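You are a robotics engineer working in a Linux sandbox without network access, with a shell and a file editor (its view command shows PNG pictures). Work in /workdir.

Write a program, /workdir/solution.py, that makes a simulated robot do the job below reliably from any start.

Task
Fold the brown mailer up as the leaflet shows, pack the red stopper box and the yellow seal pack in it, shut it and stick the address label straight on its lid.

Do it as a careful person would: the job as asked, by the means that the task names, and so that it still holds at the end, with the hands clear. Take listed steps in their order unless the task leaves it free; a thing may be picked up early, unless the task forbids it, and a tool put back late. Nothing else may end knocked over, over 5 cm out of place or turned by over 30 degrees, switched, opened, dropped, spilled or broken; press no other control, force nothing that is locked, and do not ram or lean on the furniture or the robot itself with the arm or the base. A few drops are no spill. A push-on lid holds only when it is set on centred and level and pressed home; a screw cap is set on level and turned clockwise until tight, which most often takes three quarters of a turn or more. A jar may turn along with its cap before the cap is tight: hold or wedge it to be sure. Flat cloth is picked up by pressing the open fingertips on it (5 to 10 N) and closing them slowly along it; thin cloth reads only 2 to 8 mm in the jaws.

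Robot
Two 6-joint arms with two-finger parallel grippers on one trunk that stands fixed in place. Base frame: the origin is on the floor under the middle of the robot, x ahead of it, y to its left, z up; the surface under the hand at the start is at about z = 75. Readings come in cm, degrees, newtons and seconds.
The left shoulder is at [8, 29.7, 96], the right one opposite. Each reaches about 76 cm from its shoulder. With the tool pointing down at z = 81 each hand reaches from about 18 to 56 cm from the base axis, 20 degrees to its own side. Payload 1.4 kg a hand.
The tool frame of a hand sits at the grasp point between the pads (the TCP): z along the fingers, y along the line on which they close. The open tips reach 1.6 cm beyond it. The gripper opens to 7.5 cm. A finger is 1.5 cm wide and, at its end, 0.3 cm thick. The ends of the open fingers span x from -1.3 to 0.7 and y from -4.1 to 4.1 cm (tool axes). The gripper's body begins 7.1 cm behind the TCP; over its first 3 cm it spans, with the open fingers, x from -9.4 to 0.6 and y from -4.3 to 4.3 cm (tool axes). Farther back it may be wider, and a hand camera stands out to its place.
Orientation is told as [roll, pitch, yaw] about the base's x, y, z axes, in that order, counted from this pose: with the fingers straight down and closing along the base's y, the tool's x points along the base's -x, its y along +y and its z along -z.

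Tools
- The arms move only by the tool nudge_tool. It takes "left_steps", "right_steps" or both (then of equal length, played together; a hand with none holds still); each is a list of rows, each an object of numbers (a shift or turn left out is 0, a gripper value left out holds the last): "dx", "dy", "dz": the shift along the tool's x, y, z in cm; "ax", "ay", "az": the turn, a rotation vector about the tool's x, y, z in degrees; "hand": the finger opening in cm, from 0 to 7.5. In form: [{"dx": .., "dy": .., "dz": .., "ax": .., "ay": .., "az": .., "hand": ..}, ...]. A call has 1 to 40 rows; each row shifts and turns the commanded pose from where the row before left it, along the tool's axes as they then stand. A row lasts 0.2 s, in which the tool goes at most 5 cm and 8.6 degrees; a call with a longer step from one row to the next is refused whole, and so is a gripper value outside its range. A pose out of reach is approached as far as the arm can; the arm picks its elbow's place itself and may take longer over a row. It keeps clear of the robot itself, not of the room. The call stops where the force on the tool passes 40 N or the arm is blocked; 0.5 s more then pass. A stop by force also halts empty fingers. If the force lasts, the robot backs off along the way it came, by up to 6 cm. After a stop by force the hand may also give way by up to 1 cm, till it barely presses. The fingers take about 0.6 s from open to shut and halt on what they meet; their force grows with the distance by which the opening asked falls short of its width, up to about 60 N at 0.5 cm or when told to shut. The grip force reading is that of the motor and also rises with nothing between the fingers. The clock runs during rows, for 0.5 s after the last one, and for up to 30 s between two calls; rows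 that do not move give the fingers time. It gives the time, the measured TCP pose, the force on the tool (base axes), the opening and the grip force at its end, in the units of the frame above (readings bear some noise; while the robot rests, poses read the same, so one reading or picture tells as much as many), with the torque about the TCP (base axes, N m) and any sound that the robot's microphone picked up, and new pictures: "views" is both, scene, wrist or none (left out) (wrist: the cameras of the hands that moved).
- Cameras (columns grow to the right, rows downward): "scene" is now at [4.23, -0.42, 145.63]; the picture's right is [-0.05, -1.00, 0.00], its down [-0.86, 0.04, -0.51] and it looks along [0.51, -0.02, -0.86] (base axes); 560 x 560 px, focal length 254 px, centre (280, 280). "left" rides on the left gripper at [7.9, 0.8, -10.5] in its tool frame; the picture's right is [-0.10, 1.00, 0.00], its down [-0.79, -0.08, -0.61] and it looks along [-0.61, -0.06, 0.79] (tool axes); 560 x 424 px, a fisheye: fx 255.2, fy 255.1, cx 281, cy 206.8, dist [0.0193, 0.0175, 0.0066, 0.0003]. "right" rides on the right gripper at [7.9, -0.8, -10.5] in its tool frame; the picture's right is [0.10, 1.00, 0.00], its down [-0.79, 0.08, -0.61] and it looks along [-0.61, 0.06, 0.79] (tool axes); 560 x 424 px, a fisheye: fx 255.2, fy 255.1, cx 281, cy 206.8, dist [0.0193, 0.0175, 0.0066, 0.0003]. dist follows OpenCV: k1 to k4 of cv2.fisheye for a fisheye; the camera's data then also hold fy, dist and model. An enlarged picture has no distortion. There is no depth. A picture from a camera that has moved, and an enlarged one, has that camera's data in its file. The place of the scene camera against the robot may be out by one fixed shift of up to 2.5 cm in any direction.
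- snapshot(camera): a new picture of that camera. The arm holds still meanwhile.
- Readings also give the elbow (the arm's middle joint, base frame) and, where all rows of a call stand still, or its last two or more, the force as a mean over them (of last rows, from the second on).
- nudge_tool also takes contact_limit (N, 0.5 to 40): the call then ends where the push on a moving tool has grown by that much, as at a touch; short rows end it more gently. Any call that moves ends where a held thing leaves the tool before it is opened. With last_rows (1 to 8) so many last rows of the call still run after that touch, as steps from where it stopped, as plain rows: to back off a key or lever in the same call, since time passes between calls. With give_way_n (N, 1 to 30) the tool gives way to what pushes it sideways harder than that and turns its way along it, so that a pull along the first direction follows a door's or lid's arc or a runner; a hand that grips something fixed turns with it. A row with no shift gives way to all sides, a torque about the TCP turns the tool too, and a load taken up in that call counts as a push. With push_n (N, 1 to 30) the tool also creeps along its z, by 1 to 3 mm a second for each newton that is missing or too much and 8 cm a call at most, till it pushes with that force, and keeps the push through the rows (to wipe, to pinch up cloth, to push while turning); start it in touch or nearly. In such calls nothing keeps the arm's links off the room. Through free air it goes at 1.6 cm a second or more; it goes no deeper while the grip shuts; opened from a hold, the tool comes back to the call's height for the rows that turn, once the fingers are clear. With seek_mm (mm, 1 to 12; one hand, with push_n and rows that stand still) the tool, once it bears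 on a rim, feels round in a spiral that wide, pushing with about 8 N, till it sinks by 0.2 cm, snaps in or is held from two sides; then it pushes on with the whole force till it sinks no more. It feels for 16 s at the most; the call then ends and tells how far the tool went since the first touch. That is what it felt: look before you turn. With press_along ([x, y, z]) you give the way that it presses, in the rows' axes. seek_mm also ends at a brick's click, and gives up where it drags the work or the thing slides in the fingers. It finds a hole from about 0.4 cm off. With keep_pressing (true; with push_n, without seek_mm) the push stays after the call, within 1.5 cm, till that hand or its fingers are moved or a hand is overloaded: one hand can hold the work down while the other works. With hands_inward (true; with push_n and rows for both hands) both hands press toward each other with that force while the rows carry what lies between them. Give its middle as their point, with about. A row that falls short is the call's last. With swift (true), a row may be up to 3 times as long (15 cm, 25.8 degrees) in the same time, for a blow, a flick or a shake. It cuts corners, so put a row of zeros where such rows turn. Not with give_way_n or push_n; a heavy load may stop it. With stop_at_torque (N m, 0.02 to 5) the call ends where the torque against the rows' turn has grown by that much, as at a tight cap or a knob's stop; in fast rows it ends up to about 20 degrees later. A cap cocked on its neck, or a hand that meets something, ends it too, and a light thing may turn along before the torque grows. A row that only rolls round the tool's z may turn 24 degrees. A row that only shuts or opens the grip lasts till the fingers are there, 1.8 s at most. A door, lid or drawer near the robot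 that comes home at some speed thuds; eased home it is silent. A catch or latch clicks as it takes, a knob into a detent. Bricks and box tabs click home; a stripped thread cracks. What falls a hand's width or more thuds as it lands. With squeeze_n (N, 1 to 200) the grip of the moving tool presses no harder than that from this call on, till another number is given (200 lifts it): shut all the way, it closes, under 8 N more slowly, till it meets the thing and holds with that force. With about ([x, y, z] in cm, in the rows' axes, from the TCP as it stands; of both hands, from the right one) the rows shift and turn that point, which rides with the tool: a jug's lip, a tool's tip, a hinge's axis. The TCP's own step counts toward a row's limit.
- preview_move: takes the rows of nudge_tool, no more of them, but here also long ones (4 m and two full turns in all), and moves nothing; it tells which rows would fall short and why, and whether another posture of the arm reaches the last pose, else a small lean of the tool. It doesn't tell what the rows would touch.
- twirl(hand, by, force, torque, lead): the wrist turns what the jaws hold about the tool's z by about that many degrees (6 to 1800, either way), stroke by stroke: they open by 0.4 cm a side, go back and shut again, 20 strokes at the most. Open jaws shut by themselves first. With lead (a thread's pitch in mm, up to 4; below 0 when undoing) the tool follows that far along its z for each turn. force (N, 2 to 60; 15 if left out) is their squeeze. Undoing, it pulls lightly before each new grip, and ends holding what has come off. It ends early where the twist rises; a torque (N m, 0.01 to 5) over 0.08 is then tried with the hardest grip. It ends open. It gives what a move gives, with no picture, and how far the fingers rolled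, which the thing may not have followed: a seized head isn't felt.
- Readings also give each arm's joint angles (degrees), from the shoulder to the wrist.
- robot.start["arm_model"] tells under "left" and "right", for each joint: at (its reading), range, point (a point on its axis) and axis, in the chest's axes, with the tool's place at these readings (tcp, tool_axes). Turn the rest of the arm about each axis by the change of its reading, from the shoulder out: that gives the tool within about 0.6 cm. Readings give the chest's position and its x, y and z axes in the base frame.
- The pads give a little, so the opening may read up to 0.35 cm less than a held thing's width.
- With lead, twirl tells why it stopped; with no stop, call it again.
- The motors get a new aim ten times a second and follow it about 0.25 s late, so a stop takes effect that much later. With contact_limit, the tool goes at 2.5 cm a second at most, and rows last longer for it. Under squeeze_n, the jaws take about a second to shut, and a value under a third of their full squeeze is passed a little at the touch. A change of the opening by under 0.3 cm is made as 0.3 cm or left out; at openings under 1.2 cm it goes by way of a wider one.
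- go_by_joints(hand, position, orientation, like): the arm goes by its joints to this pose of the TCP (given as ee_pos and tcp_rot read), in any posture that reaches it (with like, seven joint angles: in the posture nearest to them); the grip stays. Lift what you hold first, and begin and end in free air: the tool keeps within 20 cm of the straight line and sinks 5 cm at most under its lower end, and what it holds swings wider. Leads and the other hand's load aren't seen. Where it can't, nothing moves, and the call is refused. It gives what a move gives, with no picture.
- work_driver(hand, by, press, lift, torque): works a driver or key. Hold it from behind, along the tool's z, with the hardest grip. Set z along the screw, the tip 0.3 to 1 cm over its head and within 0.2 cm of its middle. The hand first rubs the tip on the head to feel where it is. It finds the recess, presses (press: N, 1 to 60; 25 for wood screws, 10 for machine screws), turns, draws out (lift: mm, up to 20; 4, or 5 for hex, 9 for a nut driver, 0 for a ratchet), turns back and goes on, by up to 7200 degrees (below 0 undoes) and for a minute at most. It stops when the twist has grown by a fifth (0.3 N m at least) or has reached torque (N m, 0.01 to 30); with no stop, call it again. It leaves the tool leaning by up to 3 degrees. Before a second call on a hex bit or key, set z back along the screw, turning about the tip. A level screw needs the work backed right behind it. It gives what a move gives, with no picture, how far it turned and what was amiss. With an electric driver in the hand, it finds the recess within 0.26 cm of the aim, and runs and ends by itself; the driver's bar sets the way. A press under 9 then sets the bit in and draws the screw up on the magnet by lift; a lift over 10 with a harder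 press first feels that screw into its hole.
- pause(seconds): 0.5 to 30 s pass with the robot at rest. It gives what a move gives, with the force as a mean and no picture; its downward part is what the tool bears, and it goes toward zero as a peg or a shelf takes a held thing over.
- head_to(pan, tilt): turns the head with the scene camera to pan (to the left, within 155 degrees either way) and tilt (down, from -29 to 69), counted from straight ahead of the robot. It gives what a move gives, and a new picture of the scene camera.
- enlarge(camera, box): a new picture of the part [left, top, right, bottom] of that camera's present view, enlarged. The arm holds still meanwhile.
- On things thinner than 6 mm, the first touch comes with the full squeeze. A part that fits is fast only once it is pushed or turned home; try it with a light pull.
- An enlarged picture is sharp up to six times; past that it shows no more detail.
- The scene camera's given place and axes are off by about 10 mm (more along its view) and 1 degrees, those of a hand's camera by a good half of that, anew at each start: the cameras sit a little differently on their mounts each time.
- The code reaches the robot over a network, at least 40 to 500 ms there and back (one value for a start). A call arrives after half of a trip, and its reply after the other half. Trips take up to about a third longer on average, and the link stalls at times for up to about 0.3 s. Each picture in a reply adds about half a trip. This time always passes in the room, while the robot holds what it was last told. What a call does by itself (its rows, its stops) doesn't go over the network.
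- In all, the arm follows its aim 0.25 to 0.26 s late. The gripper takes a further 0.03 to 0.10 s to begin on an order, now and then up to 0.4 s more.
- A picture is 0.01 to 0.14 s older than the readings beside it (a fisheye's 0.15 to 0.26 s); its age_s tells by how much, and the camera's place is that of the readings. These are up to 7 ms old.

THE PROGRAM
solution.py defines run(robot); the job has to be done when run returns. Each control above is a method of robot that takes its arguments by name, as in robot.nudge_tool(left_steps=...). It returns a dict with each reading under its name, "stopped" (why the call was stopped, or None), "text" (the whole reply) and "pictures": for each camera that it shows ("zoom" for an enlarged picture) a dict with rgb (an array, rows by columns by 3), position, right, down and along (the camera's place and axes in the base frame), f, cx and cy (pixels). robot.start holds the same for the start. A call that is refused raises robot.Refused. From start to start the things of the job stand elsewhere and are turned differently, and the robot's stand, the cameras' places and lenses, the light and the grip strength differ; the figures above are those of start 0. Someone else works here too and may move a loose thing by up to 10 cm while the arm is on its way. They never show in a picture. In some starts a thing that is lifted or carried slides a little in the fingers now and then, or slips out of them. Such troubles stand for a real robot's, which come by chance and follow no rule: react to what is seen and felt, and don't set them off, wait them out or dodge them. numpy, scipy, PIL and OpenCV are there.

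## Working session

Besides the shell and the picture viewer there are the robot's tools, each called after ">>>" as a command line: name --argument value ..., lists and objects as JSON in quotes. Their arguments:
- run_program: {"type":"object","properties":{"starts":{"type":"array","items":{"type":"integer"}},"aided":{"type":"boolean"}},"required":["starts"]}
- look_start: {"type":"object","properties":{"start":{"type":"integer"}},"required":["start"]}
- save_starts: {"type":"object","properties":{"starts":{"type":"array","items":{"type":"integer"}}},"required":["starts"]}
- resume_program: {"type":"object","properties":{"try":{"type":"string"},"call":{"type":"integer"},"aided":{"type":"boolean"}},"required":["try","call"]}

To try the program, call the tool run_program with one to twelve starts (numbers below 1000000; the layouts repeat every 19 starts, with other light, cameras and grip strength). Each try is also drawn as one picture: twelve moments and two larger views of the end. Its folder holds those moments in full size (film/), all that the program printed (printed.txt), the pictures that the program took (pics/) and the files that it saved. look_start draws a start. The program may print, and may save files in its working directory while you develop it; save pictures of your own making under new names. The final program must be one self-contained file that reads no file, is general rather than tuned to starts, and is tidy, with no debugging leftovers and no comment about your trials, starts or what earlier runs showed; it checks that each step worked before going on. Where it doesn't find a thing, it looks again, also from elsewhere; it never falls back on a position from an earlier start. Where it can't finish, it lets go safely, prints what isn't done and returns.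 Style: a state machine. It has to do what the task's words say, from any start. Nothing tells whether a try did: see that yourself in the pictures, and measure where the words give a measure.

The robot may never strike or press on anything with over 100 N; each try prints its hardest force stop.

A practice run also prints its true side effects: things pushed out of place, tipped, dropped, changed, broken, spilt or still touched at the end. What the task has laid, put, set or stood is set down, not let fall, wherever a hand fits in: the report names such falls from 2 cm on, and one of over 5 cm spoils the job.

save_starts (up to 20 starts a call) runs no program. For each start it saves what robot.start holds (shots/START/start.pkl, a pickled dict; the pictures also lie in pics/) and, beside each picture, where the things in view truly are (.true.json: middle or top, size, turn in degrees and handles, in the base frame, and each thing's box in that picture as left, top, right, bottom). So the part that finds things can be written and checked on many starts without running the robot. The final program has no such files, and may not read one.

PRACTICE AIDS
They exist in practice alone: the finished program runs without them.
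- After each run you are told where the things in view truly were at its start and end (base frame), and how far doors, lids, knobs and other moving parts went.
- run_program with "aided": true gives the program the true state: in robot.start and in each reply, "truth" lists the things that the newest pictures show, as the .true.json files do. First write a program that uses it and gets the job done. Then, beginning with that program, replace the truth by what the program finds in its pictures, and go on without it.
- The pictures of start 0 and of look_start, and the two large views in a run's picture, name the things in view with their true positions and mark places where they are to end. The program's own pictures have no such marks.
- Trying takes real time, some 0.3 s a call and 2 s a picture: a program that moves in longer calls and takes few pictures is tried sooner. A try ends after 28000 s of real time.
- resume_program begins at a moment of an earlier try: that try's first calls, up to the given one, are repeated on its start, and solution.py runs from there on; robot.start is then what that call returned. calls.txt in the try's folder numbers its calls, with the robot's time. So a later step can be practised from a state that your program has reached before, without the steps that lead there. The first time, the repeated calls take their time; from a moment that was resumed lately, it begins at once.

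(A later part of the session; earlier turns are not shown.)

```bash
cd /workdir/dev; wc fin/*; cat b.sh; cat fin/a_core.py
```

```text
   313   1775  12279 fin/a_core.py
   235   1563  12275 fin/b_shape.py
   185   1122   9465 fin/c_arms.py
   272   1758  13157 fin/d_plan.py
   348   2347  19610 fin/e_eyes.py
   424   2839  19638 fin/f_moves.py
   791   3711  37573 fin/g_job.py
    35    274   2185 fin/z_dev.py
    36    227   2111 fin/z_run.py
  2639  15616 128293 total
#!/bin/bash
# b.sh [python statements that change _CFG]
cd /workdir/dev; python build.py fin/a_core.py fin/b_shape.py fin/c_arms.py fin/d_plan.py fin/e_eyes.py fin/f_moves.py fin/z_dev.py fin/g_job.py fin/z_run.py
[ -n "$1" ] && sed -i "s/^#CFG/_CFG.update($1)/" /workdir/solution.py; grep -n "^_CFG" /workdir/solution.py
"""Fold the mailer, pack it, shut it and label it."""
import functools
import itertools
import re
from collections import Counter, namedtuple

import cv2
import numpy as np
from scipy import ndimage
from scipy.optimize import least_squares
from scipy.spatial import cKDTree
from scipy.spatial.distance import cdist
from scipy.spatial.transform import Rotation
from scipy.special import expit


class Trouble(Exception):
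    """A step did not go as it should."""


Pose = namedtuple("Pose", "p R opening", defaults=(None,))

SIDE = {"left": 1, "right": -1}
OTHER = {"left": "right", "right": "left"}
DOWN = np.diag([-1.0, 1.0, -1.0])
EX, EY, EZ = np.eye(3)


def vec(*a):
    return np.array(a, float)


def unit(v):
    return np.asarray(v, float) / np.linalg.norm(v)


def turn(axis, degrees):
    return cv2.Rodrigues(np.asarray(axis, float) * np.radians(degrees))[0]


def rotvec(R):
    return Rotation.from_matrix(R).as_rotvec(degrees=True)


def from_rotvec(v):
    return Rotation.from_rotvec(v, degrees=True).as_matrix()


def from_rpy(rpy):
    return Rotation.from_euler("xyz", rpy, degrees=True).as_matrix() @ DOWN


def heading(v):
    return np.degrees(np.arctan2(v[1], v[0]))


def wrap(a):
    return (a + 180.0) % 360.0 - 180.0


def axes(z, x):
    """Tool axes with the fingers along z and the tool's x as near to x as can be."""
    z = unit(z)
    x = unit(np.asarray(x, float) - z * np.dot(x, z))
    return np.column_stack([x, np.cross(z, x), z])


JOINT_LOW = vec(-148, -88, 2, -88, 2, -118)
JOINT_HIGH = vec(76, 118, 175, 88, 178, 118)  # the trunk stops the first joint long before its limit


def joints_for(hand, p, R):
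    """Joint angles that put the TCP at p with axes R, and the least room (degrees) to a limit."""
    s = SIDE[hand]
    w = p - 16.63 * R[:, 2] - 4.4 * R[:, 0] - vec(6, 30 * s, 96)
    az = np.arctan2(w[1], w[0])
    radial, lateral = vec(np.cos(az), np.sin(az), 0), vec(-np.sin(az), np.cos(az), 0)
    z = R[:, 2]
    q6 = np.arccos(np.clip(-s * z @ lateral, -1, 1))
    pitch = np.arctan2(z @ radial, z[2]) % (2 * np.pi)
    x0 = radial * np.cos(pitch) - EZ * np.sin(pitch)
    q7 = s * np.arctan2(-np.cross(x0, R[:, 0]) @ z, x0 @ R[:, 0])
    r, h = w @ radial - 2 - 7.4 * np.sin(pitch), w[2] - 7.4 * np.cos(pitch)
    upper, fore, bend = 26.4, np.hypot(24.5, 6), np.arctan2(6, 24.5)
    d = np.hypot(r, h)
    c = (d * d - upper ** 2 - fore ** 2) / (2 * upper * fore)
    elbow = np.arccos(np.clip(c, -1, 1))
    q2 = np.arctan2(r, h) - np.arctan2(fore * np.sin(elbow), upper + fore * np.cos(elbow))
    q4 = elbow + bend
    q = np.degrees([-s * az, q2, q4, pitch - q2 - q4, q6, q7])
    room = min((q - JOINT_LOW).min(), (JOINT_HIGH - q).min(), (upper + fore - d) * 10)
    return q, room


def chain(hand, q):
    """Points on and axes of the six joints, and the TCP's place and axes."""
    s = SIDE[hand]
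    steps = (vec(6, 30 * s, 96), vec(2, 0, 0), vec(0, 0, 26.4), vec(-6, 0, 24.5), vec(0, 0, 7.4), vec(0, 0, 0))
    hinges = (-s * EZ, EY, EY, EY, -s * EX, EY)
    p, R, points, dirs = np.zeros(3), np.eye(3), [], []
    for step, hinge, angle in zip(steps, hinges, q):
        p = p + R @ step
        points.append(p)
        dirs.append(R @ hinge)
        R = R @ turn(hinge, angle)
    return np.array(points), np.array(dirs), p + R @ vec(4.4, -16.63 * s, 0), R @ axes(-s * EY, EX)


def joint_axes(hand, pose):
    return chain(hand, joints_for(hand, pose.p, pose.R)[0])[1]


STIFFNESS = vec(80, 80, 80, 10, 10, 10)


def pushing(hand, pose, force, point):
    """The pose to ask for, so that the soft arm stands at pose and pushes with force at point."""
    q, _ = joints_for(hand, pose.p, pose.R)
    points, dirs, p0, R0 = chain(hand, q)
    torque = np.cross(dirs, (point - points) / 100) @ force
    _, _, p1, R1 = chain(hand, q + np.degrees(torque / STIFFNESS))
    return Pose(pose.p + p1 - p0, R1 @ R0.T @ pose.R, pose.opening)


def swung(pose, centre, T):
    return Pose(centre + T @ (pose.p - centre), T @ pose.R, pose.opening)


def shifted(pose, shift):
    return pose._replace(p=pose.p + shift)


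def opened(pose, opening):
    return pose._replace(opening=opening)


def backed(pose, distance):
    return shifted(pose, -distance * pose.R[:, 2])


def apart(a, b):
    """The distance and the angle between two poses."""
    return vec(np.linalg.norm(b.p - a.p), np.linalg.norm(rotvec(a.R.T @ b.R)))


def blend(a, b, shift_share, turn_share):
    return Pose(a.p + shift_share * (b.p - a.p), a.R @ from_rotvec(turn_share * rotvec(a.R.T @ b.R)), b.opening)


TABLE = 75.0
DECK = (13.5, 84.0)
CARD = 0.25
TIP = vec(0, 0, 1.6)


def rectangle(u0, u1, v0, v1):
    return [(u0, v0), (u1, v0), (u1, v1), (u0, v1)]


def cut_out():
    """The blank's panels: parent, a point on the crease, its axis and the outline (u to the lid, v to the left)."""
    tuck = [(25.24, 8.25), (29.6, 8.25), (31.15, 7.6), (31.8, 6.05)]
    ear = [(6.45, 9.48), (6.45, 14.75), (6.8, 15.1), (11.4, 15.1), (12.8, 12.65), (13, 9.48)]
    wing = [(13.5, 8.7), (14.1, 10.7), (15.3, 12.2), (16.9, 13.7), (18.6, 14.85), (22.4, 14.85), (24.55, 8.7)]
    panels = {
        "base": (None, (0, 0), EX, rectangle(-6.15, 6.15, -9.83, 9.83)),
        "front wall": ("base", (-6.15, 0), EY, rectangle(-13.15, -6.15, -9.48, 9.48)),
        "back wall": ("base", (6.15, 0), -EY, rectangle(6.15, 13.23, -9.48, 9.48)),
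        "lid": ("back wall", (13.23, 0), -EY, rectangle(13.23, 25.24, -8.7, 8.7)),
        "tuck flap": ("lid", (25.24, 0), -EY, tuck + [(u, -v) for u, v in tuck[::-1]]),
    }
    for hand, s in SIDE.items():
        for name, parent, v0, outline in (
                ("front ear", "front wall", 9.48, [(-u, v) for u, v in ear]),
                ("back ear", "back wall", 9.48, ear),
                ("lid wing", "lid", 8.7, wing),
                ("outer wall", "base", 9.83, rectangle(-6.27, 6.27, 9.83, 16.92)),
                ("wall top", hand + " outer wall", 16.92, rectangle(-5.85, 5.85, 16.92, 17.6)),
                ("inner wall", hand + " wall top", 17.6, [(-5.85, 17.6), (5.85, 17.6), (5.55, 24.35), (-5.55, 24.35)])):
            panels[f"{hand} {name}"] = (parent, (0, s * v0), s * EX, [(u, s * v) for u, v in outline])
    return {name: (parent, vec(*point, 0), axis, np.c_[outline, np.zeros(len(outline))])
            for name, (parent, point, axis, outline) in panels.items()}


PANELS = cut_out()


def fill(outline, step=1.2):
    """Points all over a flat outline."""
    low, high = outline.min(0), outline.max(0)
    grid = [(u, v, 0) for u in np.arange(low[0], high[0], step) for v in np.arange(low[1], high[1], step)]
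    shape = outline[:, :2].astype(np.float32)
    inside = [p for p in grid if cv2.pointPolygonTest(shape, (float(p[0]), float(p[1])), False) > 0]
    rim = [np.linspace(a, b, int(np.linalg.norm(b - a) / step) + 2) for a, b in zip(outline, np.roll(outline, -1, 0))]
    return np.vstack([np.reshape(inside, (-1, 3))] + rim)


FILLED = {name: fill(panel[3]) for name, panel in PANELS.items()}


def placements(origin, M, angles):
    """For each panel, the turn and shift that take it from the flat blank into the room."""
    placed = {"base": (M, origin + M[:, 2] * CARD / 2)}
    for name, (parent, point, axis, _) in list(PANELS.items())[1:]:
        R, t = placed[parent]
        bend = turn(axis, angles.get(name, 0))
        placed[name] = (R @ bend, t + R @ (point - bend @ point))
    return placed


def block_points(centre, yaw, size):
    """Points on the top and the sides of a block that stands on the table."""
    a, b, height = size
    top = fill(np.c_[rectangle(-a / 2, a / 2, -b / 2, b / 2), np.zeros(4)], 1.5)
    rim = top[(np.abs(top[:, 0]) > a / 2 - 0.01) | (np.abs(top[:, 1]) > b / 2 - 0.01)]
    points = np.vstack([top + EZ * height] + [rim + EZ * z for z in np.arange(1, height - 0.5, 1.5)])
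    return points @ turn(EZ, yaw).T + vec(*centre[:2], TABLE)


@functools.lru_cache(maxsize=None)
def hand_balls(opening):
    """Balls (x, y, z, radius in tool axes) that cover the fingers, the body and the camera."""
    balls = []
    for s in (1, -1):
        for z, thick in ((1.2, 0.3), (0, 0.6), (-1.5, 0.9), (-3.2, 1.6), (-5, 2.4), (-7, 2.8)):
            radius = max(0.5, thick / 2)
            for x in np.linspace(0.6 - radius, z - 2.2 + radius, int((2.8 - z) / (1.6 * radius)) + 1):
                balls.append((x, s * (opening + thick) / 2, z, radius))
    balls += [(x, y, -9, 1.9) for x in np.linspace(-7.8, -1, 4) for y in (-2.8, 0, 2.8)]
    balls += [(-4.4, 0, z, 3.3) for z in (-12, -15)]
    balls += [(2, 0, -11, 1), (4, 0, -11, 1), (6, 0, -11, 1), (8.8, 0, -11.6, 2.6)]
    return np.array(balls)


def arm_balls(hand, q, opening):
    """Centres and radii of balls that cover the hand, the wrist and the arm, in this order."""
    points, _, p, R = chain(hand, q)
    balls = hand_balls(round(opening, 1))
    links = [np.linspace(points[5], points[3], 3), np.linspace(points[3], points[2], 7)[1:],
             np.linspace(points[2], points[1], 7)[1:]]
    centres = np.vstack([p + balls[:, :3] @ R.T] + links)
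    return centres, np.r_[balls[:, 3], [3.8] * 3, [3.7] * 12]


def pose_balls(hand, pose):
    return arm_balls(hand, joints_for(hand, pose.p, pose.R)[0], pose.opening or 0)


def gap(a, b):
    """The least distance between two sets of balls."""
    return (cdist(a[0], b[0]) - a[1][:, None] - b[1]).min()


def own_room(centres, radii, hand):
    """How far an arm's balls keep from the robot's deck, its shoulder and its own upper arm."""
    moving, size = centres[:-6], radii[:-6]
    dx, dz = moving[:, 0] - DECK[0], moving[:, 2] - DECK[1]
    deck = np.hypot(np.maximum(dx, 0), np.maximum(dz, 0)) + np.minimum(np.maximum(dx, dz), 0) - size
    fixed = np.vstack([centres[-6:], vec(6, 30 * SIDE[hand], 88)])
    arm = cdist(moving[:-6], fixed).min(1) - size[:-6] - 3.7
    return min(deck.min() - 2.5, arm.min() - 1)


class Obstacles:
    """What one arm has to keep clear of."""

    def __init__(self, hand, points, other_arm):
        self.hand, self.tree, self.other_arm = hand, cKDTree(points), other_arm

    def room(self, q, opening):
        centres, radii = arm_balls(self.hand, q, opening)
        things = (self.tree.query(centres, distance_upper_bound=12)[0] - radii).min()
        table = (centres[:, 2] - radii).min() - TABLE
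        arms = gap((centres, radii), self.other_arm) - 1.5
        return min(things, table, arms, own_room(centres, radii, self.hand), 8)

    def route(self, start, goal, opening, want=3.0):
        """Joint angles to pass on the way from start to goal, and by how much the route is too tight."""
        ends = [(q, chain(self.hand, q), self.room(q, opening)) for q in (start, goal)]

        def pinch(a, b, give_up):
            worst = 0
            steps = np.linspace(a, b, int(np.abs(b - a).max() / 4) + 3)
            for q in steps[np.argsort(np.abs(np.linspace(-1, 1, len(steps))))]:
                need = min([want] + [room - 0.3 + np.abs(q - end).max() / 12 for end, _, room in ends])
                worst = max(worst, need - self.room(q, opening))
                if worst >= give_up:
                    break
            return worst

        best, least = [start, goal], pinch(start, goal, np.inf)
        chance = np.random.default_rng(0)
        for attempt in range(150):
            if least <= 0:
                break
            spread = 4 + attempt / 8
            vias = []
            for _, (_, _, p, R), _ in ends:
                shift = chance.normal(0, spread / 2, 3) + vec(0, SIDE[self.hand] * 0.4, 0.7) * spread
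                q, room = joints_for(self.hand, p + shift - R[:, 2] * chance.uniform(0, spread), R)
                if room > 6 and chance.random() < 0.75:
                    vias.append(q)
            if len(vias) < 2 and attempt % 2:
                middle = np.mean([start, goal], 0) + chance.normal(0, 2 * spread, 6)
                vias = [np.clip(middle, JOINT_LOW + (8, 8, 40, 8, 8, 8), JOINT_HIGH - 8)]
            route, worst = [start] + vias + [goal], 0
            for a, b in zip(route, route[1:]):
                worst = max(worst, pinch(a, b, least))
                if worst >= least:
                    break
            else:
                best, least = route, worst
        return best, least
```

```bash
cd /workdir/dev; cat fin/d_plan.py
```

```text
class Side:
    """The mailer's axes as one hand sees them: u toward the lid, w toward that hand's side, and z up."""

    def __init__(self, hand, origin, M):
        self.hand, self.sign, self.origin, self.M = hand, SIDE[hand], origin, M

    @classmethod
    def of(cls, hand, place):
        return cls(hand, vec(place[0], place[1], TABLE), turn(EZ, place[2]))

    def along(self, u, w, z):
        return self.M @ vec(u, self.sign * w, z)

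    def at(self, u, w, z):
        return self.origin + self.along(u, w, z)

    def local(self, p):
        return (p - self.origin) @ self.M * vec(1, self.sign, 1)

    def tool(self, yaw=0, out=0, back=0, swing=0):
        """Tool axes: turned by yaw, with the hand leaning out to its side and back toward the robot."""
        s = self.sign
        return self.M @ turn(EX, -s * out) @ turn(EY, -back) @ turn(EX, -s * swing) @ turn(EZ, -s * yaw) @ DOWN

    def finger(self, which, opening):
        """A fingertip in tool axes: -1 is the inner or near finger, 1 the outer or far one, 0 the middle."""
        return TIP + vec(0, self.sign * which * opening / 2, 0)

    def tip(self, spot, lean, opening=0, finger=0, force=None):
        """The pose that has a fingertip at spot and, if a force is given, pushes there with it."""
        point, R = self.at(*spot), self.tool(*lean)
        pose = Pose(point - R @ self.finger(finger, opening), R, opening)
        return pose if force is None else pushing(self.hand, pose, self.along(*force), point)


def put(points, place):
    """Points given in the mailer's axes, in the room."""
    return points @ turn(EZ, place[2]).T + vec(place[0], place[1], TABLE)


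def carried(pose, start, goal):
    """The pose of a hand that holds the mailer, once that has gone from one place to another."""
    return shifted(swung(pose, vec(*start[:2], 0), turn(EZ, goal[2] - start[2])), vec(*(goal - start)[:2], 0))


def between(start, goal):
    count = max(np.linalg.norm((goal - start)[:2]) / 2.5, abs(goal[2] - start[2]) / 6)
    return np.linspace(start, goal, int(count) + 2)


def card_points(angles):
    """Points all over the mailer, in its own axes."""
    placed = placements(np.zeros(3), np.eye(3), angles)
    return np.vstack([FILLED[name] @ R.T + t for name, (R, t) in placed.items()])


def near(place, goal, slack):
    return (np.abs(place - goal) < slack).all()


def sweep(card, places):
    """Points all over the room that the mailer passes on its way through the places."""
    return np.vstack([put(card, place) for a, b in zip(places, places[1:]) for place in between(a, b)])


Need = namedtuple("Need", "hand poses other", defaults=((),))
STATIONS = np.array(list(itertools.product(range(28, 51), range(-10, 19), (0, 5, -5, 10, -10))), float)
ROOMY, TIGHT = (6, 0.3), (3, -0.5)  # to spare: degrees to a joint's limit, cm to the robot's body
ARM_GAP, CLEAR_OF_BODY = 0.5, 1.2


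class Room:
    """The table's outline, and points on the things that must stay where they are."""

    def __init__(self, arms, outline, fixed):
        self.arms, self.outline, self.fixed, self.tree = arms, np.float32(outline), fixed, cKDTree(fixed)

    def inside(self, p):
        """How far a point lies within the table's edge."""
        return cv2.pointPolygonTest(self.outline, (float(p[0]), float(p[1])), True)

    def clearance(self, centres, radii=0.0):
        return (self.tree.query(centres, distance_upper_bound=10)[0] - radii).min()

    def takes(self, card, place, margin=2.0):
        """Whether the mailer lies firmly on the table there, clear of the other things."""
        return self.inside(put(vec(3, 0, 0), place)) > 6 and self.clearance(put(card, place)) > margin

    def admits(self, hand, pose, margin=1.0, spare=(4, 0)):
        return all(np.greater(self.arms.spare(hand, pose), spare)) and self.clearance(*pose_balls(hand, pose)) > margin

    def allows(self, needs, spare=(4, 0)):
        """Whether each hand can take its poses while the other one stands at the last of its own."""
        checks = [[(hand, pose) for pose in poses] + [(OTHER[hand], pose) for pose in other] for hand, poses, other in needs]
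        return (all(joints_for(hand, pose.p, pose.R)[1] > spare[0] - 2 for hand, pose in itertools.chain(*checks))
                and all(self.admits(hand, pose, 1, spare) for hand, pose in itertools.chain(*checks))
                and all(gap(pose_balls(hand, pose), pose_balls(OTHER[hand], other[-1])) > ARM_GAP
                        for hand, poses, other in needs if other for pose in poses))

    def choose(self, ways, needs, place):
        """The first of the ways to do a step whose needs are met at place; one with room to spare if there is any."""
        return next((way for spare in (ROOMY, TIGHT) for way in ways if self.allows(needs(*way, place), spare)), None)

    def station(self, wish, card, needs, ways=((),)):
        """The place nearest the wish where the mailer has room and the needs of one of the ways are met."""
        nearest = STATIONS[np.argsort(np.linalg.norm((STATIONS - wish) * (1, 1, 0.5), axis=1), kind="stable")]
        for spare, count in ((ROOMY, 150), (TIGHT, 1200)):
            for place in nearest[:count]:
                if self.takes(card, place, 1.5) and any(self.allows(needs(*way, place), spare) for way in ways):
                    return place
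        raise Trouble("found no room to work on the mailer")

    def path(self, card, start, goal, hand, grip):
        """Places through which the hand, gripping the mailer at start, brings it to goal past the fixed things."""
        middle, best = (start + goal) / 2, (-np.inf, None)
        for shift in sorted(itertools.product(range(-8, 9, 2), range(-8, 9, 2), (0,)), key=np.linalg.norm):
            via = middle + shift
            room = self.clearance(sweep(card, [start, via, goal])) if self.admits(hand, carried(grip, start, via)) else -1
            best = max(best, (room, [via, goal]), key=lambda choice: choice[0])
            if room > min(1.4, self.clearance(put(card, start)) - 0.1):
                break
        return best[1]


FLAT = card_points({})[::3]
LOW_CORNER = vec(0.6, 0, 1.6)
NOTCHES = {"wing": (13.75, 11.2, 0.3, 0.95), "back": (6.9, 15.6, 0.7, 0.7),
           "front": (-6.9, 15.6, -0.7, 0.7), "tuck": (25.3, 8.7, 0.57, 0.82)}
FACING = (("back", "front"), ("tuck", "front"), ("wing", "front"), ("wing", "wing"))
PEG_PAIRS = list(dict.fromkeys(((a, s), (b, -s)) for pair in FACING for a, b in (pair, pair[::-1]) for s in (1, -1)))


def peg_spot(peg, place, out=0.0):
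    """Where a fingertip stands in a notch of the flat blank's outline, or that far out of it."""
    (u, v, du, dv), s = NOTCHES[peg[0]], peg[1]
    return put(vec(u + du * out, s * (v + dv * out), 0), place)


def peg_pose(hand, spot):
    """The shut hand with its tip on spot, leaning away from its shoulder no more than its reach needs."""
    away = spot - vec(6, 30 * SIDE[hand], spot[2])
    lean = np.interp(np.linalg.norm(away), (22, 30, 44, 70), (-10, 0, 0, 57))
    R = turn(EZ, heading(away)) @ turn(EY, -lean) @ DOWN
    return Pose(spot - R @ LOW_CORNER, R, 0)


def pegs_fit(room, pair, place, out=0.0):
    poses = {}
    for hand, peg in zip(SIDE, pair):
        spot = peg_spot(peg, place, out)
        poses[hand] = peg_pose(hand, spot)
        if room.inside(spot) < 2 or poses[hand].R[2, 2] > -0.72 or not room.admits(hand, poses[hand], 1.5, (7, 0)):
            return False
    return gap(*(pose_balls(*item) for item in poses.items())) > 3.5 and room.takes(FLAT, place, 1.2 if out else 2)


def shoves(room, start, goal):
    """Strokes (a pair of notches and a place) that bring the flat blank from start to goal."""
    def reached(place, pair, target):
        """How far toward target one stroke gets."""
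        last = None
        if pegs_fit(room, pair, place, 2.5):
            for step in between(place, target)[1:]:
                if not pegs_fit(room, pair, step):
                    break
                last = step
        return last

    def finish(place):
        return next(([(pair, goal)] for pair in PEG_PAIRS if np.array_equal(reached(place, pair, goal), goal)), None)

    chance, tree, found = np.random.default_rng(0), [(start, [])], finish(start)
    for attempt in range(1500):
        if found and (len(found) < 3 or attempt > 600):
            break
        place, strokes = min((tree[i] for i in chance.integers(len(tree), size=2)),
                             key=lambda node: abs(node[0][2] - goal[2]) + 35 * len(node[1]))
        pair = PEG_PAIRS[chance.integers(len(PEG_PAIRS))]
        target = vec(chance.uniform(28, 48), chance.uniform(-10, 16), chance.uniform(place[2], goal[2]) + chance.normal(0, 15))
        end = reached(place, pair, target)
        if end is not None and (not found or len(strokes) + 2 < len(found)):
            tree.append((end, strokes + [(pair, end)]))
            last = finish(end)
            found = tree[-1][1] + last if last else found
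    if not found:
        raise Trouble("found no way to square up the blank")
    return found


SIZES = {"yellow seal pack": (9.5, 5.2, 1.8), "red stopper box": (7.5, 5.6, 2.8)}
LABEL = (8.5, 6.0, 0.0)
FEEDER = (12.0, 12.0, 7.5)
Item = namedtuple("Item", "place size")
Grasp = namedtuple("Grasp", "lean back askew roll end")
GRASPS = sorted(itertools.starmap(Grasp, itertools.product(
    (30, 24, 38, 12, 0, -12, 45, 52), (0, 1, 2, 3), (0, 12, -12, 17, -17, 22, -22), (0, 10, -10), (0, 180))),
    key=lambda g: abs(g.lean - 30) / 10 + abs(g.askew) / 8 + abs(g.roll) / 4 + g.back ** 2 / 2.5)
PACKING = [g for g in GRASPS if 22 < g.lean < 42 and g.back == g.roll == 0 and abs(g.askew) < 15]


def corners(size, base=0.0):
    """The corners of a block about the middle of its underside."""
    return np.array(list(itertools.product((-0.5, 0.5), (-0.5, 0.5), (0, 1)))) * size + EZ * base


def item_points(item):
    return block_points(item.place, item.place[2], item.size)


def taking(grasp, place):
    """The open hand round an item that lies at place."""
    M = turn(EZ, place[2] + grasp.end)
    R = M @ turn(EZ, grasp.askew) @ turn(EY, -grasp.lean) @ turn(EX, grasp.roll) @ DOWN
    tip = put(EZ * (0.8 + 3.3 * abs(np.sin(np.radians(grasp.roll)))), place) - grasp.back * M[:, 0]
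    return Pose(tip - R @ TIP, R, 7.5)


def setting(grasp, place, height=0.0):
    """The shut hand that has the item, squared by the jaws, at place and that high over the table."""
    pose = taking(grasp._replace(askew=0, roll=0, end=0), place)
    return opened(shifted(pose, EZ * (height + 3.3 * abs(np.sin(np.radians(grasp.roll))))), 0)


def straddles(pose, item):
    """Whether the open fingers lie on both sides of the item, and cover enough of each."""
    length, width, height = item.size
    grid = np.mgrid[-length / 2:length / 2:0.25, 0:1, 0.1:height:0.25].reshape(3, -1).T
    for s in (1, -1):
        x, y, z = ((put(grid + EY * s * width / 2, item.place) - pose.p) @ pose.R).T
        covered = (z < 1.6) & (x < 0.6) & (x > z - 2.2)
        if covered.sum() < 20 or np.abs(y[covered]).max() > 3.45:
            return False
    return True


def find_grasp(room, item, points, choices, hands=("left",), doubt=-2.5):
    """The first hand and grasp that take the item without meeting any of the points.

    Where the arm would come near the robot's body, though less near than doubt, the robot is asked.
    """
    tree = cKDTree(points[points[:, 2] > TABLE + 0.7])
    for joints, hand, grasp in itertools.product((5, 2.5), hands, choices):
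        pose = taking(grasp, item.place)
        if not (all(room.admits(hand, p, 0.5, (joints, doubt)) for p in (pose, shifted(pose, 4 * EZ)))
                and straddles(pose, item)):
            continue
        centres, radii = pose_balls(hand, pose)
        if (tree.query(centres)[0] - radii).min() > -0.1:
            body = room.arms.spare(hand, pose)[1]
            if body > CLEAR_OF_BODY or room.arms.may_descend(hand, pose):
                return hand, grasp
            doubt = min(body + 0.2, CLEAR_OF_BODY)
    return None


def spare_place(room, item, hand, grasp, busy, points):
    """The nearest place off the busy points where the item can be set down, and later taken for packing."""
    tree, here = cKDTree(busy[:, :2]), item.place[:2]
    spots = sorted(itertools.product(np.arange(25, 68, 1.5), np.arange(14, 50, 1.5)),
                   key=lambda spot: np.linalg.norm(spot - here))
    for margin in (4, 2.5, 1.2):
        for spot in spots:
            if room.inside(spot) < 3 + margin / 2 or tree.query(spot)[0] < margin + 2.5:
                continue
            for yaw in heading(spot - vec(6, 30)) + vec(0, 20, -20, 40, -40):
                there = Item(vec(*spot, yaw), item.size)
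                rim = item_points(there)
                if (tree.query(rim[:, :2])[0].min() > margin and room.clearance(rim) > 3
                        and all(room.admits(hand, setting(grasp, there.place, z), 1, (6, CLEAR_OF_BODY)) for z in (0, 6))
                        and find_grasp(room, there, points, PACKING[:1], doubt=CLEAR_OF_BODY)):
                    return there.place
    return None
```

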